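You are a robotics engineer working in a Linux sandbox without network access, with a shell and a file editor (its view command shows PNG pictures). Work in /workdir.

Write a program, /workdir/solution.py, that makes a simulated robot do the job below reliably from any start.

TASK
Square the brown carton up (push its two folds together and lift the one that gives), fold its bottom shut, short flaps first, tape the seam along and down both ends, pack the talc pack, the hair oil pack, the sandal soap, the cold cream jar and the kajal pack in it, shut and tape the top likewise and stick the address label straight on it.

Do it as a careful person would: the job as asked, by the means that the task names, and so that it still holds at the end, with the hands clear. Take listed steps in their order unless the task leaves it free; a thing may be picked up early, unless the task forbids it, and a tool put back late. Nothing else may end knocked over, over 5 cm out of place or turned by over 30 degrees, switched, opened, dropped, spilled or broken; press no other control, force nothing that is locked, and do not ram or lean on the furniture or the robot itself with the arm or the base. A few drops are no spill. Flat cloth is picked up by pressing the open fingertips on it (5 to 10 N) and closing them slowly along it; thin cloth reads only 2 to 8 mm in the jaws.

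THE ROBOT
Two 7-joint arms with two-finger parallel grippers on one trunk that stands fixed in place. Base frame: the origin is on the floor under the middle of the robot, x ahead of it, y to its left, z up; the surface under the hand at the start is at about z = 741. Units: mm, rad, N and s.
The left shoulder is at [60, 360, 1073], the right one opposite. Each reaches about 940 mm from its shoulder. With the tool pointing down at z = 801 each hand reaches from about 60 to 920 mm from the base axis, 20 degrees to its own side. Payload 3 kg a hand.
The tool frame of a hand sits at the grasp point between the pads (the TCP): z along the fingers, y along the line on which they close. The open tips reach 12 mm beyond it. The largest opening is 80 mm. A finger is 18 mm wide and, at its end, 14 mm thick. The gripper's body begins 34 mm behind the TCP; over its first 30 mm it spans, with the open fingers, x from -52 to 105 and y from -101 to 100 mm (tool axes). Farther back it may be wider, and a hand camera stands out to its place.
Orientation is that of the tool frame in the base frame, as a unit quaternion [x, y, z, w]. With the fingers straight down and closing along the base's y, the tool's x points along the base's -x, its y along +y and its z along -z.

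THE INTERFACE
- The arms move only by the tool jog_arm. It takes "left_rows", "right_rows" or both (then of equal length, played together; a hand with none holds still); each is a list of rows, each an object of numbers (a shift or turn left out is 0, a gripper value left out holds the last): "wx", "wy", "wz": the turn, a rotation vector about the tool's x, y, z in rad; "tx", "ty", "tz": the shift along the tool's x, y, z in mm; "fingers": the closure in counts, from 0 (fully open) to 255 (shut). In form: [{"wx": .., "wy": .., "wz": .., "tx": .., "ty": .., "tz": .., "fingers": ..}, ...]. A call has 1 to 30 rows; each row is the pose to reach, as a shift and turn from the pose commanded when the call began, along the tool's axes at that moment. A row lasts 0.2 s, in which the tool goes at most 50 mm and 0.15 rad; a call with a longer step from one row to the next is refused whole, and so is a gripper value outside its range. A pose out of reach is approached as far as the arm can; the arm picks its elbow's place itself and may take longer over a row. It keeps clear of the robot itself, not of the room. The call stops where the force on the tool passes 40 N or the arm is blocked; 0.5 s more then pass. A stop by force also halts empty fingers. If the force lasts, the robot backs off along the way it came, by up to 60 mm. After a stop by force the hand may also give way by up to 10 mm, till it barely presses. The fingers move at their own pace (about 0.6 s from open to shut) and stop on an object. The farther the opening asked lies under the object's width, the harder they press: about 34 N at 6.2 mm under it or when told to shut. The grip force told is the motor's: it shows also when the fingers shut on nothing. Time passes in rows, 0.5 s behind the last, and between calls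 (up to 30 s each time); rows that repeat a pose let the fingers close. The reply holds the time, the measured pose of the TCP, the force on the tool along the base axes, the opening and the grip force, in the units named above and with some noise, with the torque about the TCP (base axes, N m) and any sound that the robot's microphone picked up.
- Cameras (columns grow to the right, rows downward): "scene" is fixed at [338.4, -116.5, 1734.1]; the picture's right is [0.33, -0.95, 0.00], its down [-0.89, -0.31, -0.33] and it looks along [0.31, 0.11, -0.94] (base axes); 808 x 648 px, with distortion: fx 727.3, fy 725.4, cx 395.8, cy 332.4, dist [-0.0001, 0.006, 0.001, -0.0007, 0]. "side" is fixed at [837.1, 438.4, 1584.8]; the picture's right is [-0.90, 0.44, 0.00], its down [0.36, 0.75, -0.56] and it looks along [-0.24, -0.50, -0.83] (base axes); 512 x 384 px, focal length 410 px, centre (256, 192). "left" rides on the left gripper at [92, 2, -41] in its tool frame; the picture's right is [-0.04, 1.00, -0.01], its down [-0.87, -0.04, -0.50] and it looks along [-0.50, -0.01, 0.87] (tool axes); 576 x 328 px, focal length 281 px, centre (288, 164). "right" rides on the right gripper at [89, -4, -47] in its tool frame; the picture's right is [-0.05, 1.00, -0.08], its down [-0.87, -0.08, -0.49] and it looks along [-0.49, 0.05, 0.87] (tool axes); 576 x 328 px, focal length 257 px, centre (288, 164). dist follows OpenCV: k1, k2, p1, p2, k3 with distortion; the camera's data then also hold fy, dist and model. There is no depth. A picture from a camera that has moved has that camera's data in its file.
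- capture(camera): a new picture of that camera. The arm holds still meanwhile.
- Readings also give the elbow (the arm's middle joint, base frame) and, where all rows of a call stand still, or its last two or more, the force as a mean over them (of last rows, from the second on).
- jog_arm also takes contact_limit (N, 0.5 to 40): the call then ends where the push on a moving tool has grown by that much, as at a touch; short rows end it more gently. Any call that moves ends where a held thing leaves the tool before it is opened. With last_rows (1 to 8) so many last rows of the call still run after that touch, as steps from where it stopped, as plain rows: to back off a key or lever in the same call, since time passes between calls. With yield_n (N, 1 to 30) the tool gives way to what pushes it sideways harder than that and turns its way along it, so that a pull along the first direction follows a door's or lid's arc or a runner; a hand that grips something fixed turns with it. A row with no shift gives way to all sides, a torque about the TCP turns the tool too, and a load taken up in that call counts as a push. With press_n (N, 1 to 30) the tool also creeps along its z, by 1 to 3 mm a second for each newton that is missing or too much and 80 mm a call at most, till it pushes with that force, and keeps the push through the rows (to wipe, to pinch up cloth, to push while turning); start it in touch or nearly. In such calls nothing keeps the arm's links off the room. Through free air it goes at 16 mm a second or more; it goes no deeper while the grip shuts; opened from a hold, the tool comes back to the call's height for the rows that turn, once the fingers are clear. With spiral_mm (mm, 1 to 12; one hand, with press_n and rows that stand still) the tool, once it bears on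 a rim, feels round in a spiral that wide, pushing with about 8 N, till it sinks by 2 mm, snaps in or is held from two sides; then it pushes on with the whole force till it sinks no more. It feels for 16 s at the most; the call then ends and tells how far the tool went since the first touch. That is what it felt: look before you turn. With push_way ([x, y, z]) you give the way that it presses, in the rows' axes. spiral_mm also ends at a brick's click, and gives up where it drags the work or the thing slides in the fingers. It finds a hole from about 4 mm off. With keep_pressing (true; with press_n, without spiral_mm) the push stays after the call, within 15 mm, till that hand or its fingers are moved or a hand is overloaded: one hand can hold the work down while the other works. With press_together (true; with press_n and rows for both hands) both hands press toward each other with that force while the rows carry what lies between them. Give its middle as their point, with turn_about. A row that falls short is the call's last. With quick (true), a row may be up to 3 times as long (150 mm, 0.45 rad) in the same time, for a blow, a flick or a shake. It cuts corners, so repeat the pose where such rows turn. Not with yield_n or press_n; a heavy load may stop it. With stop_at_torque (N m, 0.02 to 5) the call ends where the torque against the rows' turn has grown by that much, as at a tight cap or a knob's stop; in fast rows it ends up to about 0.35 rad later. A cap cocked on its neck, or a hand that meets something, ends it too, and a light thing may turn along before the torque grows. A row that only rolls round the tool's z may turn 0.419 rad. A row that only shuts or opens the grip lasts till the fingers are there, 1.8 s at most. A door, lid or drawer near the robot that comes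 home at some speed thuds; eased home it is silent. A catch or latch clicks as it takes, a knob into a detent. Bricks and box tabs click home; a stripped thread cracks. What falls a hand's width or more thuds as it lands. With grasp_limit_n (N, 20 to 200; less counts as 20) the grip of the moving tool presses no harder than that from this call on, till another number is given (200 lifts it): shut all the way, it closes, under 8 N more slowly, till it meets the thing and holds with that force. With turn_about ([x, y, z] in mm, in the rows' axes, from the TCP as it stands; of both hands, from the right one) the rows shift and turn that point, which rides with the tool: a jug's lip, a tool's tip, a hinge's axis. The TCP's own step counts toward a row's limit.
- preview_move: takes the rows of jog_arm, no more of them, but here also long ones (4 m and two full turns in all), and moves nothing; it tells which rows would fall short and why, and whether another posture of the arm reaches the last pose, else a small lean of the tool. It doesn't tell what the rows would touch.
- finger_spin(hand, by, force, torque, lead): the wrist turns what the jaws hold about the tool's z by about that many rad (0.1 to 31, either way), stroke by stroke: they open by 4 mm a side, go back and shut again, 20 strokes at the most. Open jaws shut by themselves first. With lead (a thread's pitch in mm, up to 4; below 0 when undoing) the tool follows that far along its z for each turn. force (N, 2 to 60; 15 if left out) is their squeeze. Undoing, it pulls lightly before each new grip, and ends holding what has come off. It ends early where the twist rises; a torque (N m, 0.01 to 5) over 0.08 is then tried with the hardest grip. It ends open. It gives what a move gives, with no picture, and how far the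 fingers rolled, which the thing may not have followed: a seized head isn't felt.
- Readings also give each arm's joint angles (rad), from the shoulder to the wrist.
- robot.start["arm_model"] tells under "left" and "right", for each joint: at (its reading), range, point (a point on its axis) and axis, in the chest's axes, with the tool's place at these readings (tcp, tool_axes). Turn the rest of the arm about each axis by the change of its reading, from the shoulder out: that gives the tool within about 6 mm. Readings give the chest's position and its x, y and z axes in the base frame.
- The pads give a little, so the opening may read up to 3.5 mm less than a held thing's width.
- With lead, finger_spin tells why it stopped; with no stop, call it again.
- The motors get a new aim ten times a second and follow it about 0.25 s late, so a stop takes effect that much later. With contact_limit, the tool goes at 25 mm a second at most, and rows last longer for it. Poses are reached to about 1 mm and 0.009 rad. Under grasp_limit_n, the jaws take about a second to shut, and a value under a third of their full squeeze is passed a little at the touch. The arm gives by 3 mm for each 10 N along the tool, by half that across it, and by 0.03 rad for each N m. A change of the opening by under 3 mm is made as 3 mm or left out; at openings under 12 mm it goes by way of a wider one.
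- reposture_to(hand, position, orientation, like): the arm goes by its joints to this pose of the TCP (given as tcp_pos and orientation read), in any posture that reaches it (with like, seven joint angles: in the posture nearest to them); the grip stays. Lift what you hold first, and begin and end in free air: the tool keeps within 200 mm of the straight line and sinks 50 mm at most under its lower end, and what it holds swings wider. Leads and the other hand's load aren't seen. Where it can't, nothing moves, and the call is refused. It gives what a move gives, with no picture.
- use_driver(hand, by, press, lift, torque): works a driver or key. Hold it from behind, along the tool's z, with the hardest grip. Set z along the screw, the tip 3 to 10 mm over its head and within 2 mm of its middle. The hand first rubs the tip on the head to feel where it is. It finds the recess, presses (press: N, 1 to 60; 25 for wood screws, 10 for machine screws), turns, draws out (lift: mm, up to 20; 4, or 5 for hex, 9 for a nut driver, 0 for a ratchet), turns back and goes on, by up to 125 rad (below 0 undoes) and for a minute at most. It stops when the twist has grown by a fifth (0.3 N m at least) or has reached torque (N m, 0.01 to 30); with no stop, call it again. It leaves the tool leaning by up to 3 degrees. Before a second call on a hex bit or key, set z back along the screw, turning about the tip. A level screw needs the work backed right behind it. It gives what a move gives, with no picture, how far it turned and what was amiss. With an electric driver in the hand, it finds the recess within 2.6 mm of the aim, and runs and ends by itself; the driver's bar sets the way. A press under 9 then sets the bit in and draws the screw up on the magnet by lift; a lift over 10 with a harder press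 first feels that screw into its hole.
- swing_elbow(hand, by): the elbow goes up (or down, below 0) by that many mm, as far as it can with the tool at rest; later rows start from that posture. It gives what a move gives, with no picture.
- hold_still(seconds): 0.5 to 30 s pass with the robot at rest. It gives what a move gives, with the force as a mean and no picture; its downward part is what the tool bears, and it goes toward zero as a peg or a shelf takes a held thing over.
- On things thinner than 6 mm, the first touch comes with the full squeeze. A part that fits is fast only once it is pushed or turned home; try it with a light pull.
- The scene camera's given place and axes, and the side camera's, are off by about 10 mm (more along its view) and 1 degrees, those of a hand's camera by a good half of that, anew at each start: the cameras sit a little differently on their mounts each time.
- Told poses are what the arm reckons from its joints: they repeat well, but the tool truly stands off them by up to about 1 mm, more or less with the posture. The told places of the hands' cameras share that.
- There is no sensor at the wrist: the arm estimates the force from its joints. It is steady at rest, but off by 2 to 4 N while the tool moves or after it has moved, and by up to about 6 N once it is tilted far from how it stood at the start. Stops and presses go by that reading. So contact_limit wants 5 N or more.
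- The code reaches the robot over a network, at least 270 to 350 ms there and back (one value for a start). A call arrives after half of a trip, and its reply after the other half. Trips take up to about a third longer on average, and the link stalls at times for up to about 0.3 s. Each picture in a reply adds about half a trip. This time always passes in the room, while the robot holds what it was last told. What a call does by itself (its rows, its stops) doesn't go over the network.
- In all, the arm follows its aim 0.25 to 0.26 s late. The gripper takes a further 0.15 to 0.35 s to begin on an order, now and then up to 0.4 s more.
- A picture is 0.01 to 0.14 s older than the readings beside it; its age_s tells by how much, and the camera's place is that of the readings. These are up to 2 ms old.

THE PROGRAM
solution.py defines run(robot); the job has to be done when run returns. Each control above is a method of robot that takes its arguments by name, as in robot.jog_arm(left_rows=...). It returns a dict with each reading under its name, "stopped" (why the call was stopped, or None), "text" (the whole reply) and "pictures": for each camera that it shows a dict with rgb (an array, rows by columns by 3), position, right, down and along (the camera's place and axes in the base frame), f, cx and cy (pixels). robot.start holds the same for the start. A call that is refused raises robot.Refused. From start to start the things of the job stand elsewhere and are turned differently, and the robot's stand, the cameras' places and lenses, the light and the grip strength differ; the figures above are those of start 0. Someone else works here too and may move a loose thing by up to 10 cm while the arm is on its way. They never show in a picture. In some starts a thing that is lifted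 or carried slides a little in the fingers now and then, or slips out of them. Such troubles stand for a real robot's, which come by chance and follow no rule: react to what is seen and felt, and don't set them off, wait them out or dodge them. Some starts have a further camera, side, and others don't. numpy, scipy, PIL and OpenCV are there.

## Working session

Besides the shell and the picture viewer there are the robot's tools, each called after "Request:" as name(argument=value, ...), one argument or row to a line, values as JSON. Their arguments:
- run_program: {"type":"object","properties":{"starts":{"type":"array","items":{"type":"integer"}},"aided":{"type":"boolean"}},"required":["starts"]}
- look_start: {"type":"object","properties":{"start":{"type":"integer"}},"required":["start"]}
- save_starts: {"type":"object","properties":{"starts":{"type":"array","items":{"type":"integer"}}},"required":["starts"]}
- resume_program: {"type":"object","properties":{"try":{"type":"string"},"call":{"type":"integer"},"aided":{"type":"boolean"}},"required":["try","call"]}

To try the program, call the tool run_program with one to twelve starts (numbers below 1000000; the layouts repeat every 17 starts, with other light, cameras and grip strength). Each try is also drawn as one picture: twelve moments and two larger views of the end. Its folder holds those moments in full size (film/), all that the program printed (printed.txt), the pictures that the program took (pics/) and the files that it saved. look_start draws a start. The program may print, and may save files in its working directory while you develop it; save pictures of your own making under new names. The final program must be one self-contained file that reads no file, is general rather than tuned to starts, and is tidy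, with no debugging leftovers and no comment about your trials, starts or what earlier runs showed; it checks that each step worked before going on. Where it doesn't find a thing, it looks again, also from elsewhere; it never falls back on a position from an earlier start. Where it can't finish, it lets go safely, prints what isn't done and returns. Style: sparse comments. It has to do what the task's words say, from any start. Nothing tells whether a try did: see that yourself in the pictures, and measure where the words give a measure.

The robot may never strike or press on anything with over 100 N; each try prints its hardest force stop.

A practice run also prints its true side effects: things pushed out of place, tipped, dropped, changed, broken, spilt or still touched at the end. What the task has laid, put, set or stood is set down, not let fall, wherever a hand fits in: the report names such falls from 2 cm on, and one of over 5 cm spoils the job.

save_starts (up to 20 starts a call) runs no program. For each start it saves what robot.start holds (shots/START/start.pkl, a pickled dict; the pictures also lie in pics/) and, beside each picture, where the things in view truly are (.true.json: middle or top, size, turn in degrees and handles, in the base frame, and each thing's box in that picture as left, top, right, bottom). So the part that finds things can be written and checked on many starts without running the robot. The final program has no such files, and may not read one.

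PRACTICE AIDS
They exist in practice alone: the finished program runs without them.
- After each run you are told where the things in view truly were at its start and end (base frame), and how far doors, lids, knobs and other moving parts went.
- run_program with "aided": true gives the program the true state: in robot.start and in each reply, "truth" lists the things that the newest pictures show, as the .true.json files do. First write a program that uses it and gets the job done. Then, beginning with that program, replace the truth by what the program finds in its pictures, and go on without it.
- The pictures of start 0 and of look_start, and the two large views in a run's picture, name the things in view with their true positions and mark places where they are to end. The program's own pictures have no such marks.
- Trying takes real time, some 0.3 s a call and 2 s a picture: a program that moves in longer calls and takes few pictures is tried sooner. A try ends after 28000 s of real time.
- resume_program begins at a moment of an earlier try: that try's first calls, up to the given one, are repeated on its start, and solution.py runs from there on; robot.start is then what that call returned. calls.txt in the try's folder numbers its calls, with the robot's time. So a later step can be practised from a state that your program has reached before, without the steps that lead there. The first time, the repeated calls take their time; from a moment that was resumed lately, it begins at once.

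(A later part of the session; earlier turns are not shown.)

```bash
cd /workdir && cat src/h_eyes.py
```

```text
# ---------------------------------------------------------------- seeing

SIZES = {TALC: (105, 52, 30), OIL: (108, 36, 36), SOAP: (78, 50, 27), JAR: (50, 50, 34), KAJAL: (85, 24, 20)}
FEEDER_TOP = 75.0
SURVEY = {"left": ((660, 230, 0, 38), (660, -10, -10, 38), (690, 300, -90, 55), (640, -60, -70, 55), (600, 150, 180, 0)),
          "right": ((660, -620, 0, 38), (660, -300, 0, 38), (660, -20, 5, 38), (640, -150, 80, 55), (690, -450, 90, 55),
                    (620, -520, 180, 0))}


def pack_shape(length, width, height):
    return [cuboid(length / 2, width / 2, (0, height))]


def lid_shape(_, width, height):
    return [drum(0, 0, width / 2, (0.68 * height, height))]


def label_shape(wider):
    return [cuboid(57 + wider, 38 + wider, (0,))]


def gun_shape(wider):
    return [cuboid((-60 - wider, 68 + wider), 11 + wider, (16.5, 41.5)), drum(130, 26, 36 + wider, (53.5,))]


def flipped_gun_shape(wider):
    hub = drum(130, -26, 36 + wider, (56,))
    return [cuboid((-60 - wider, 36), 11 + wider, (7, 32)), hub[hub[:, 1] < -40]]


def flat_shape(wider):
    boards = ((124, -182, 38, 9), (120, 30, 182, 5), (124, -32, 182, 0), (120, -182, -30, 3), (46, -185, 0, 7), (46, -9, 185, 2))
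    return [cuboid(x + wider, (right - wider, left + wider), (z, z + 4)) for x, right, left, z in boards]


def lying_shape(angle):
    wall = np.array([EX, *flap_axes(EY, 90 - angle)])
    half = np.vstack([cuboid(124, END - 7, (0, 4)) + (SIDE - 4) * wall[1], cuboid(120, SIDE - 7, (0, 4)) @ wall + (END - 4) * EY])
    return [np.vstack([half, -half]) + half[:, 2].max() * EZ]


def standing_shape(top, shear, *flaps):
    """The flaps' angles go round from the one at +x, a long one."""
    parts = [np.vstack([cuboid(SIDE, END - 5, (0, top - 2)), cuboid(SIDE - 5, END, (4, top - 6))])]
    for k, angle in enumerate(flaps):
        half, width, crease = (END, SIDE, top - 6) if k % 2 else (SIDE, END, top - 2)
        parts.append(apply(flat_pose(0, 0, crease, 90 * k) @ pose((half - 2, 0, 0), rot(EY, -angle)), cuboid(2, width - 7, (0, FLAP))))
    return [part + part[:, :1] * sin(shear) * EY for part in parts]


def corners(block):
    return apply(block.T, pack_shape(*block.size)[0])


def place_of(T):
    return (*T[:3, 3], heading(T[:, 0]))


def peaks(image, count):
    tops = np.argwhere(image == ndimage.maximum_filter(image, 15))
    return sorted(map(tuple, tops), key=image.__getitem__, reverse=True)[:count]


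class Eyes:
    """Finds things with the hands' cameras and keeps where they are."""

    def __init__(self, arms):
        self.arms, self.table = arms, TABLE
        self.goods, self.fixed = {}, {}
        self.offset, self.tone = dict.fromkeys(HANDS, np.eye(4)), dict.fromkeys(HANDS, 0.0)
        self.colours = {hand: dict(COLOURS) for hand in HANDS}
        self.rim = self.top = None

    def snap(self, hand):
        arms = self.arms
        view = View(arms.call("capture", camera=hand)["pictures"][hand], hand)
        view.T, view.log, view.colours = view.T @ self.offset[hand], view.log - self.tone[hand], self.colours[hand]
        fingers = [apply(arms.measured(hand), finger(side, arms.width(hand))) for side in (1, -1)]
        view.clear = view.cover(fingers, 14) == 0
        return view

    def look(self, hand, target, distance, R=DOWN):
        """A picture from above and that far off, with the hand tilted from R about its y."""
        arms = self.arms
        ahead = unit(np.cross(R[:, 1], EZ))
        side = np.sign(ahead @ R @ (-0.5, 0, 0.87))
        shoulder = arms.chain[hand].shoulder[:2]
        out = (target - side * distance * ahead)[:2] - shoulder
        T = pose((*(shoulder + out * min(1, 660 / np.linalg.norm(out))), arms.high + 30), aim(-EZ, -ahead))
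        for _ in range(4):
            x, y, z = apply(inv(T), target) - (90, 0, -44)
            T = T @ pose(R=rot(EY, deg(np.arctan2(x, z)) + 30) @ rot(EX, -0.2 * deg(np.arctan2(y, z))))
        arms.bring(hand, [T], 80)
        return self.snap(hand)

    def overview(self, hand, x, y, yaw, lean):
        self.arms.bring(hand, [flat_pose(x, y, self.arms.high, yaw) @ pose(R=rot(EY, -lean) @ aim(-EZ, EX))], 80)
        return self.snap(hand)

    def look_round(self, aside=0):
        views = []
        self.arms.rest("right")
        for hand, stops in SURVEY.items():
            views += [self.overview(hand, x - aside / 2, y + aside, yaw, lean) for x, y, yaw, lean in stops]
            self.arms.rest(hand)
        return views

    def grid(self, height):
        return np.stack(np.meshgrid(np.arange(430, 1000, 4), np.arange(-960, 540, 4), self.table + height, indexing="ij"), -1)[:, :, 0]

    def adjust(self, views):
        """Calibrates the cameras' places and colours, and finds the table's top."""
        offset = calibrate(views)
        for hand in HANDS:
            own = [view for view in views if view.hand == hand]
            colours = np.vstack([sample(view.log, view.project(self.grid(0)[40:115, 45:315])).reshape(-1, 3) for view in own])
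            colours = colours[colours.max(1) > np.nanmedian(colours[:, 1]) - 0.6]
            warmth = colours[:, 0] - colours[:, 2]
            tone = np.median(colours[abs(warmth - np.percentile(warmth, 35)) < 0.08], 0)
            self.offset[hand], self.tone[hand] = self.offset[hand] @ offset[hand], self.tone[hand] + tone
            for view in own:
                view.T, view.log = view.T @ offset[hand], view.log - tone
        patches = ndimage.label(ndimage.binary_opening(Fit(views, "table", None).plan(self.grid(0)) > 0.5, iterations=3))[0]
        top = np.isin(patches, patches[45:115, 75:310]) & (patches > 0)
        self.rim = cv2.convexHull(self.grid(0)[top][:, :2].astype(np.float32))
        self.top = cv2.fillConvexPoly(np.zeros(top.shape), cv2.convexHull(np.argwhere(top)[:, ::-1]), 1)

    def on_table(self, points, margin=12):
        return all(cv2.pointPolygonTest(self.rim, (float(p[0]), float(p[1])), True) > margin for p in points)

    def others(self, name):
        blocks = {**{n: [b] for n, b in self.goods.items()}, **self.fixed}
        return [corners(b) for n in blocks if n != name for b in blocks[n]]

    def spots(self, fit, height, radius, count=3):
        grid = self.grid(height)
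        plan = fit.plan(grid) * ndimage.binary_erosion(self.top, iterations=5)
        stands_out = ndimage.gaussian_filter(plan, radius / 4) - 0.5 * ndimage.gaussian_filter(plan, radius / 2)
        return [grid[spot][:2] for spot in peaks(stands_out, count)]

    def accept(self, what, fits, least):
        numbers, quality = max(fits, key=lambda fit: fit[1])
        if quality < least:
            raise Unseen(f"the {what} isn't seen")
        return flat_pose(*numbers[:4]), numbers[4:]

    def find_label(self, views, near=None):
        """The label on its feeder; without near, also the table's height, from the feeder's."""
        fit, grid = Fit(views, "label", label_shape), self.grid(FEEDER_TOP)
        plan, nearby = fit.plan(grid, 0.6), lattice((-100, 100), (-100, 100), (0, 0), 4)
        matches, yaws = [], range(-40, 41, 5)
        for yaw in yaws:
            x, y, _ = (nearby @ rot(EZ, yaw)).T
            label = (abs(x) < 55) & (abs(y) < 36)
            frame = (abs(x - 26) < 54) & (abs(y) < 54) & ((x > 59) | (abs(y) > 40))
            matches.append(cv2.filter2D(np.log(plan + 0.1), -1, (label / label.sum() - frame / frame.sum()).reshape(51, 51).T))
        matches = np.array(matches) * self.top * (near is None or np.linalg.norm(grid - near[:3, 3], axis=-1) < 130)
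        guesses = [np.array([*grid[spot], yaws[matches[:, spot[0], spot[1]].argmax()], 0.4]) for spot in peaks(matches.max(0), 4)]
        spread = np.array([10, 10, 8 * (near is None), 8, 0.7])
        L = self.accept("address label", [fit.refine(guess, guess, spread) for guess in guesses], 0.5)[0]
        self.table = L[2, 3] - FEEDER_TOP
        self.fixed["feeder"] = [Block(L @ pose((26, 0, -FEEDER_TOP)), (118, 120, FEEDER_TOP)),
                                Block(L @ pose((0, 0, -FEEDER_TOP)), (118, 80, FEEDER_TOP + 2))]
        return L

    def find_gun(self, views):
        """Its frame, and whether it lies with its plate up."""
        def fits(shape, height, radius, marks):
            fit = Fit(views, "red", shape, self.others("gun"))
            return [fit.best([(*(spot - rot(EZ, yaw)[:2, :2] @ mark), self.table, yaw, 0) for yaw in range(0, 360, 4) for mark in marks],
                             (6, 6, 0, 3, 0.7)) for spot in self.spots(fit, height, radius)]

        found = fits(gun_shape, 53, 25, [(130, 26)])
        flipped = max(quality for _, quality in found) < 0.6
        if flipped:
            found = fits(flipped_gun_shape, 25, 14, [(-35, 0), (-12, 0), (11, 0)])
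        G = self.accept("tape gun", found, 0.65 if flipped else 0.6)[0] @ pose((0, 0, HANDLE_Z))
        self.fixed["gun"] = gun_blocks(G)
        return G, flipped

    def find_flat(self, views):
        fit = Fit(views, "card", flat_shape, self.others("carton"))
        guesses = [(*spot, self.table, yaw, 0) for spot in self.spots(fit, 8, 90) for yaw in range(-60, 61, 10)]
        F = self.accept("flat carton", [fit.best(guesses, (20, 20, 0, 6, 0.7))], 0.5)[0]
        self.fixed["carton"] = [Block(F, (252, 374, 14))]
        return F

    def find_good(self, name, views, near=None):
        """Near where it was and as large, or else anywhere on the table, lying on either long face."""
        fit, boxy = Fit(views, name, pack_shape if name != JAR else lid_shape, self.others(name)), name != JAR
        length, width, height = SIZES[name]
        if near:
            fits = [fit.best([(*place_of(near.T), *near.size)], (10, 10, 0, 12 * boxy, boxy, 1, 0.5))]
        else:
            fits = [fit.best([(*spot, self.table, yaw, *size) for yaw in range(0, 1 + 160 * boxy, 20)],
                             (8, 8, 0, 12 * boxy, *(0.06 * np.multiply(size, (boxy, 1, 1)))))
                    for spot in self.spots(fit, 0.7 * height, width / 2.5)
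                    for size in [(length, width, height), (length, height, width)][:1 + (name in (TALC, SOAP))]]
        T, size = self.accept(name, fits, 0.55)
        self.goods[name] = Block(T, size if boxy else size[[1, 1, 2]])
        return self.goods[name]

    def survey(self, aside):
        views = self.look_round(aside)
        self.adjust(views)
        self.goods.clear()
        self.fixed.clear()
        found = self.find_label(views), self.find_gun(views)[0]
        for name in GOODS:
            self.find_good(name, views)
        F = self.find_flat(views)
        for hand in HANDS:
            card = apply(F, lattice((-100, 100), (-160, 160), (9, 9)))[None]
            logs = np.hstack([sample(view.log, view.project(card)) for view in views if view.hand == hand])
            self.colours[hand]["card"] = colour_of(np.nanmedian(logs[0], 0))
        return (*found, F)

    def insist(self, find, views):
        try:
            return find(views)
        except Unseen:
            return find(self.look_round())

    def good(self, name, hand):
        try:
            return self.find_good(name, [self.snap(hand)], self.goods[name])
        except Unseen:
            views = [self.look(hand, self.goods[name].T[:3, 3], 150, rot(EZ, yaw) @ DOWN) for yaw in (-35, 35)]
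            return self.insist(lambda views: self.find_good(name, views), views)

    def packed(self, name, K):
        """Whether the good's colour shows inside the open carton."""
        view = self.overview("right", K[0, 3] - 60, K[1, 3], heading(K[:, 0]), 30)
        plan = Fit([view], name, None).plan(apply(K, lattice((-60, 60), (-96, 96), (45, 45), 4)).reshape(49, 31, 3))
        return ndimage.gaussian_filter(plan, 2.5, mode="constant").max() > 0.38

    def flat(self, near):
        return self.insist(self.find_flat, [self.look("right", near[:3, 3], 70)])

    def gun(self, near):
        """Looks again until the whole gun is in view."""
        for _ in range(3):
            G, flipped = self.insist(self.find_gun, [self.look("right", apply(near, (60, 10, 0)), 50)])
            if close(G, near, 50, 0.5):
                break
            near = G
        return G, flipped

    def label(self, near):
        x, y = near[:2, 3]
        return self.insist(lambda views: self.find_label(views, near), [self.overview("left", x - 150, y, heading(near[:, 0]), 45)])

    def stuck_label(self, near):
        guess = np.array([*place_of(near), 0.4])
        for distance in (60, -40, 160):
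            fit = Fit([self.look("right", near[:3, 3], distance, rot(EZ, guess[3]) @ DOWN)], "label", label_shape)
            fits = [fit.refine(guess + (x, y, 0, 0, 0), guess, np.array([20, 20, 0, 10, 0.7])) for x, y in product((-9, 0, 9), repeat=2)]
            if max(quality for _, quality in fits) >= 0.6:
                return self.accept("label on the carton", fits, 0.6)[0]
        return None

    def carton(self, views, near, shape, forms, spread, hidden=()):
        """The carton's frame, within a hand's width of near, and its measures, which are about those of one of the forms."""
        fit, spread = Fit(views, "card", shape, self.others("carton") + list(hidden)), (15, 15, 0, 6, *spread)
        fits = [fit.best([(*place_of(near), *form) for form in forms], spread)]
        if fits[0][1] < 0.7:
            tries = product((-80, -40, 0, 40, 80), (-80, -40, 0, 40, 80), range(-60, 61, 20), forms)
            fits.append(fit.best([(*place_of(near @ flat_pose(x, y, 0, yaw)), *form) for x, y, yaw, form in tries], spread, 4))
        return self.accept("carton", fits, 0.5)
```

```bash
cd /workdir && cat src/i_job.py; cat exp/gunq.py
```

```text
# ---------------------------------------------------------------- the job

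LABEL_PLACE = flat_pose(33, 0, UPRIGHT, -90)


def label_hold(frame, x, z, tilt):
    return frame @ pose((x, 0, z), rot(EY, tilt) @ aim(EX, EY)) @ pose((0, 0, -12))


class Job:
    def __init__(self, robot):
        self.arms = Arms(robot)
        self.eyes = Eyes(self.arms)
        self.carton, self.gun, self.goods = (part(self.arms, self.eyes) for part in (Carton, Gun, Goods))
        self.label = self.bench = None
        self.attempt, self.amiss = 0, []

    def turned(self, yaw):
        """The carton's place when its seam points at the robot."""
        x, y, z = self.bench[:3, 3]
        return flat_pose(315 + x / 2, y, z, yaw)

    def survey(self):
        eyes = self.eyes
        self.label, self.gun.G, self.carton.K = eyes.survey(30 * self.attempt)
        self.gun.home, self.arms.high = self.gun.G, eyes.table + 315
        y = next((y for y in range(-280, -200, 5) if eyes.on_table([(790, y - 410)], 35)), -200)
        x = next((x for x in range(660, 680, 5) if eyes.on_table([(x, y)], 92)), 680)
        self.bench, self.gun.park = flat_pose(x, y, eyes.table, 8), flat_pose(650, y - 410, eyes.table + HANDLE_Z, 5)

    def park_gun(self):
        self.gun.shift(self.gun.park)

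    def fetch_flat(self):
        carton, bench = self.carton, self.bench
        flat = bench @ pose((0, -40, 0))
        room = [Block(bench, (270, 500, 100))] + self.goods.plan.foresee(carton_blocks(bench))
        self.goods.make_room([Block(blend(carton.K, flat, s), (256, 378, 14)) for s in np.linspace(0.15, 1, 7)], room)
        self.arms.rest("left")
        carton.drag(flat)
        self.goods.make_room(room, [])
        self.arms.rest("left")
        carton.drag(flat)

    def square(self):
        carton = self.carton
        angle = carton.see_lying() if carton.floor else 0
        if angle <= FLAT:
            self.fetch_flat()
        if angle < SQUARED:
            carton.square(self.bench @ pose((0, -120, 0)), angle)
            if carton.see_lying() < SQUARED:
                raise Failed("the carton's walls don't stay up")

    def stand(self):
        if self.attempt:
            self.square()
        self.carton.stand(self.bench)
        self.carton.see()

    def shut(self):
        if self.attempt:
            self.carton.see()
        self.gun.laid = 0
        self.carton.shut()
        self.carton.see()
        if min(self.carton.flaps[::2]) < 30:
            raise Failed("the long flaps don't stay folded")

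    def slide(self, goal):
        if self.attempt:
            self.carton.see()
        if not close(self.carton.K, goal, 10, 0.08):
            self.carton.slide(goal)
            self.carton.see()

    def tape(self):
        carton = self.carton
        if self.attempt:
            self.park_gun()
        if self.gun.laid < STRIP:
            self.slide(self.turned(52))
            self.gun.tape(carton.K @ pose((0, 0, carton.top)))
        carton.flaps = np.full(4, 90.0)
        carton.see(camera=-EZ)
        if min(carton.flaps[::2]) < 65:
            self.gun.laid = 0
            raise Failed("the tape doesn't hold the flaps")

    def turn_over(self):
        self.slide(self.turned(85))
        self.carton.turn_over(self.turned(92))
        self.carton.see()

    def spread_long(self):
        self.carton.spread(short=False)
        self.carton.see(camera=-EZ)
        self.carton.K, self.carton.flaps = self.carton.K @ flat_pose(0, 0, 0, 180), np.roll(self.carton.flaps, 2)

    def haul(self, aside=0):
        goal = self.bench @ pose((0, -aside, 0))
        if self.attempt:
            self.carton.see(camera=-EZ)
        for _ in range(3):
            if close(self.carton.K, goal, 30, 0.22):
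                return
            self.arms.rest("left")
            self.carton.haul(goal)
            self.carton.see(camera=-EZ)
        raise Failed("the open carton doesn't follow the hand")

    def spread_short(self):
        self.carton.spread(short=True)
        self.carton.see(camera=-EZ)

    def pack(self, name):
        self.goods.plan.later = self.goods.plan
        if self.attempt:
            self.carton.see(camera=-EZ)
        elif name == SOAP:
            self.goods.widen(self.carton.K)
        try:
            self.goods.pack(name, self.carton, *BEDS[name])
        except Beyond:
            self.haul(150)
            self.goods.pack(name, self.carton, *BEDS[name])
        except Unseen:
            over = any(np.linalg.norm(place - self.carton.K[:2, 3]) < 260 for place in self.arms.slips)
            if self.arms.taken or not over or not self.eyes.packed(name, self.carton.K):
                raise
            del self.eyes.goods[name]

    def unspread(self):
        self.haul()
        for side, bend in ((1, 47), (-1, 42)):
            self.carton.see(["right"], -EZ)
            self.carton.unspread(side, self.bench, bend)
        self.carton.see()

    def lay_label(self):
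        arms, carton = self.arms, self.carton
        self.slide(shifted(self.turned(82), 40 * EY))
        L = self.label = self.eyes.label(self.label)
        peel = [label_hold(L, x, z, 33) for x, z in ((-80, 4), (-45, 4), (-43, 10), (-41, 22), (-45, 45), (-70, 80), (-90, 130))]
        arms.bring("left", peel, 24)
        arms.go({"left": peel[0]}, step=25)
        arms.go({"left": peel[1]}, step=5)
        arms.grip("left", 0, grasp_limit_n=20)
        arms.go({"left": peel[2:]}, step=6)
        carton.see(["right"])
        arms.rest("right")
        goal = carton.K @ LABEL_PLACE
        lay = [label_hold(goal, *p) for p in ((-15, 110, 35), (-14, 76, 35), (-15, 68, 36), (-22, 56, 42), (-29, 42, 50), (-34, 28, 57),
                                              (-35, 24, 58), (-50, 24, 58), (-75, 24, 58))]
        arms.bring("left", lay, step=25, turn=0.08)
        arms.go({"left": lay[0]}, step=20)
        arms.go({"left": lay[1:7]}, step=3, turn=0.04)
        arms.grip("left", 16)
        arms.go({"left": lay[7:]}, step=4)
        arms.go({"left": shifted(lay[-1], 60 * EZ)}, step=15)
        arms.rest("left")

    def stick_label(self):
        stuck = self.eyes.stuck_label(self.carton.K @ LABEL_PLACE) if self.attempt else None
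        if stuck is None:
            self.lay_label()
            stuck = self.eyes.stuck_label(self.carton.K @ LABEL_PLACE)
        if stuck is None:
            raise Failed("the label isn't seen on the carton")
        if not close(stuck, self.carton.K @ LABEL_PLACE, 30, 0.09):
            self.amiss.append("get the label straight")
        self.label = stuck

    def smooth_label(self):
        arms = self.arms
        presses = [self.label @ pose((x, 0, 12), DOWN) for x in (0, 22, 44, -22, -44)]
        arms.bring("right", presses, 30)
        for press in presses:
            arms.go({"right": shifted(press, 8 * EZ)}, step=25)
            arms.move({"right": shifted(press, -9 * EZ)}, step=3, contact_limit=7)
            arms.go({"right": shifted(press, 8 * EZ)})

    def put_gun_back(self):
        self.arms.rest("left")
        self.gun.shift(self.gun.home)
        self.arms.rest("right")

    def steps(self):
        packing = [(f"pack the {name}", lambda name=name: self.pack(name)) for name in GOODS]
        return [("look over the table", self.survey), ("lay the tape gun aside", self.park_gun),
                ("square the carton up", self.square), ("stand it bottom up", self.stand), ("fold the bottom shut", self.shut),
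                ("tape the bottom", self.tape), ("turn the carton over", self.turn_over),
                ("spread the long flaps", self.spread_long), ("turn the carton round", self.haul),
                ("spread the short flaps", self.spread_short), *packing, ("raise the long flaps", self.unspread),
                ("fold the top shut", self.shut), ("tape the top", self.tape), ("stick the label on", self.stick_label),
                ("press the label down", self.smooth_label), ("put the tape gun back", self.put_gun_back)]

    def manage(self, what, step):
        """Tries a step four times, and up to eight where things slip from the hand."""
        self.arms.slips.clear()
        for self.attempt in range(8):
            if self.attempt >= 4 + len(self.arms.slips):
                break
            try:
                step()
                return True
            except (Failed, self.arms.robot.Refused) as trouble:
                print(f"Trying to {what}: {trouble}.")
            try:
                self.arms.let_go()
            except (Failed, self.arms.robot.Refused) as trouble:
                print(f"Letting go: {trouble}.")
        return False

    def run(self):
        steps = self.steps()
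        while steps and self.manage(*steps[0]):
            del steps[0]
        self.amiss += [what for what, _ in steps]
        print("Not done: " + "; ".join(self.amiss) + "." if self.amiss else "The parcel is packed, taped and labelled.")


def run(robot):
    Job(robot).run()
import sys; sys.path.insert(0,'/workdir')
from dev import *
for run in sorted(sum((glob.glob('/workdir/runs/'+g) for g in sys.argv[1:]),[])):
    i=int(run[-3:]); E,V=prepared(run); E.find_label(V); acc=E.accept; got=[]
    E.accept=lambda w,f,l:(got.append(f),acc(w,f,l))[1]
    G,fl=E.find_gun(V); t=truth0(i%17).get('red tape gun')
    print(i,fl,[round(float(q),2) for _,q in got[0]],np.array(place_of(G))[[0,1,3]].round(),t and (t['handles'][0][:2],t['yaw']),flush=True)
    if len(sys.argv)==2 and '*' not in sys.argv[1]:
        fit=Fit(V,'red',gun_shape,E.others('gun')); print(E.spots(fit,53,25,5)); g=(*t['handles'][0][:2],E.table,t['yaw'],0)
        n,q=fit.best([g],(6,6,0,3,.7)); print(n,q)
        S=fit.telling(n); save('/workdir/v/a.png',np.vstack([np.hstack([overlay(v,fit,n,1) for v,l in S[:3]]),np.hstack([overlay(v,fit,n,1,l) for v,l in S[:3]])]))
```

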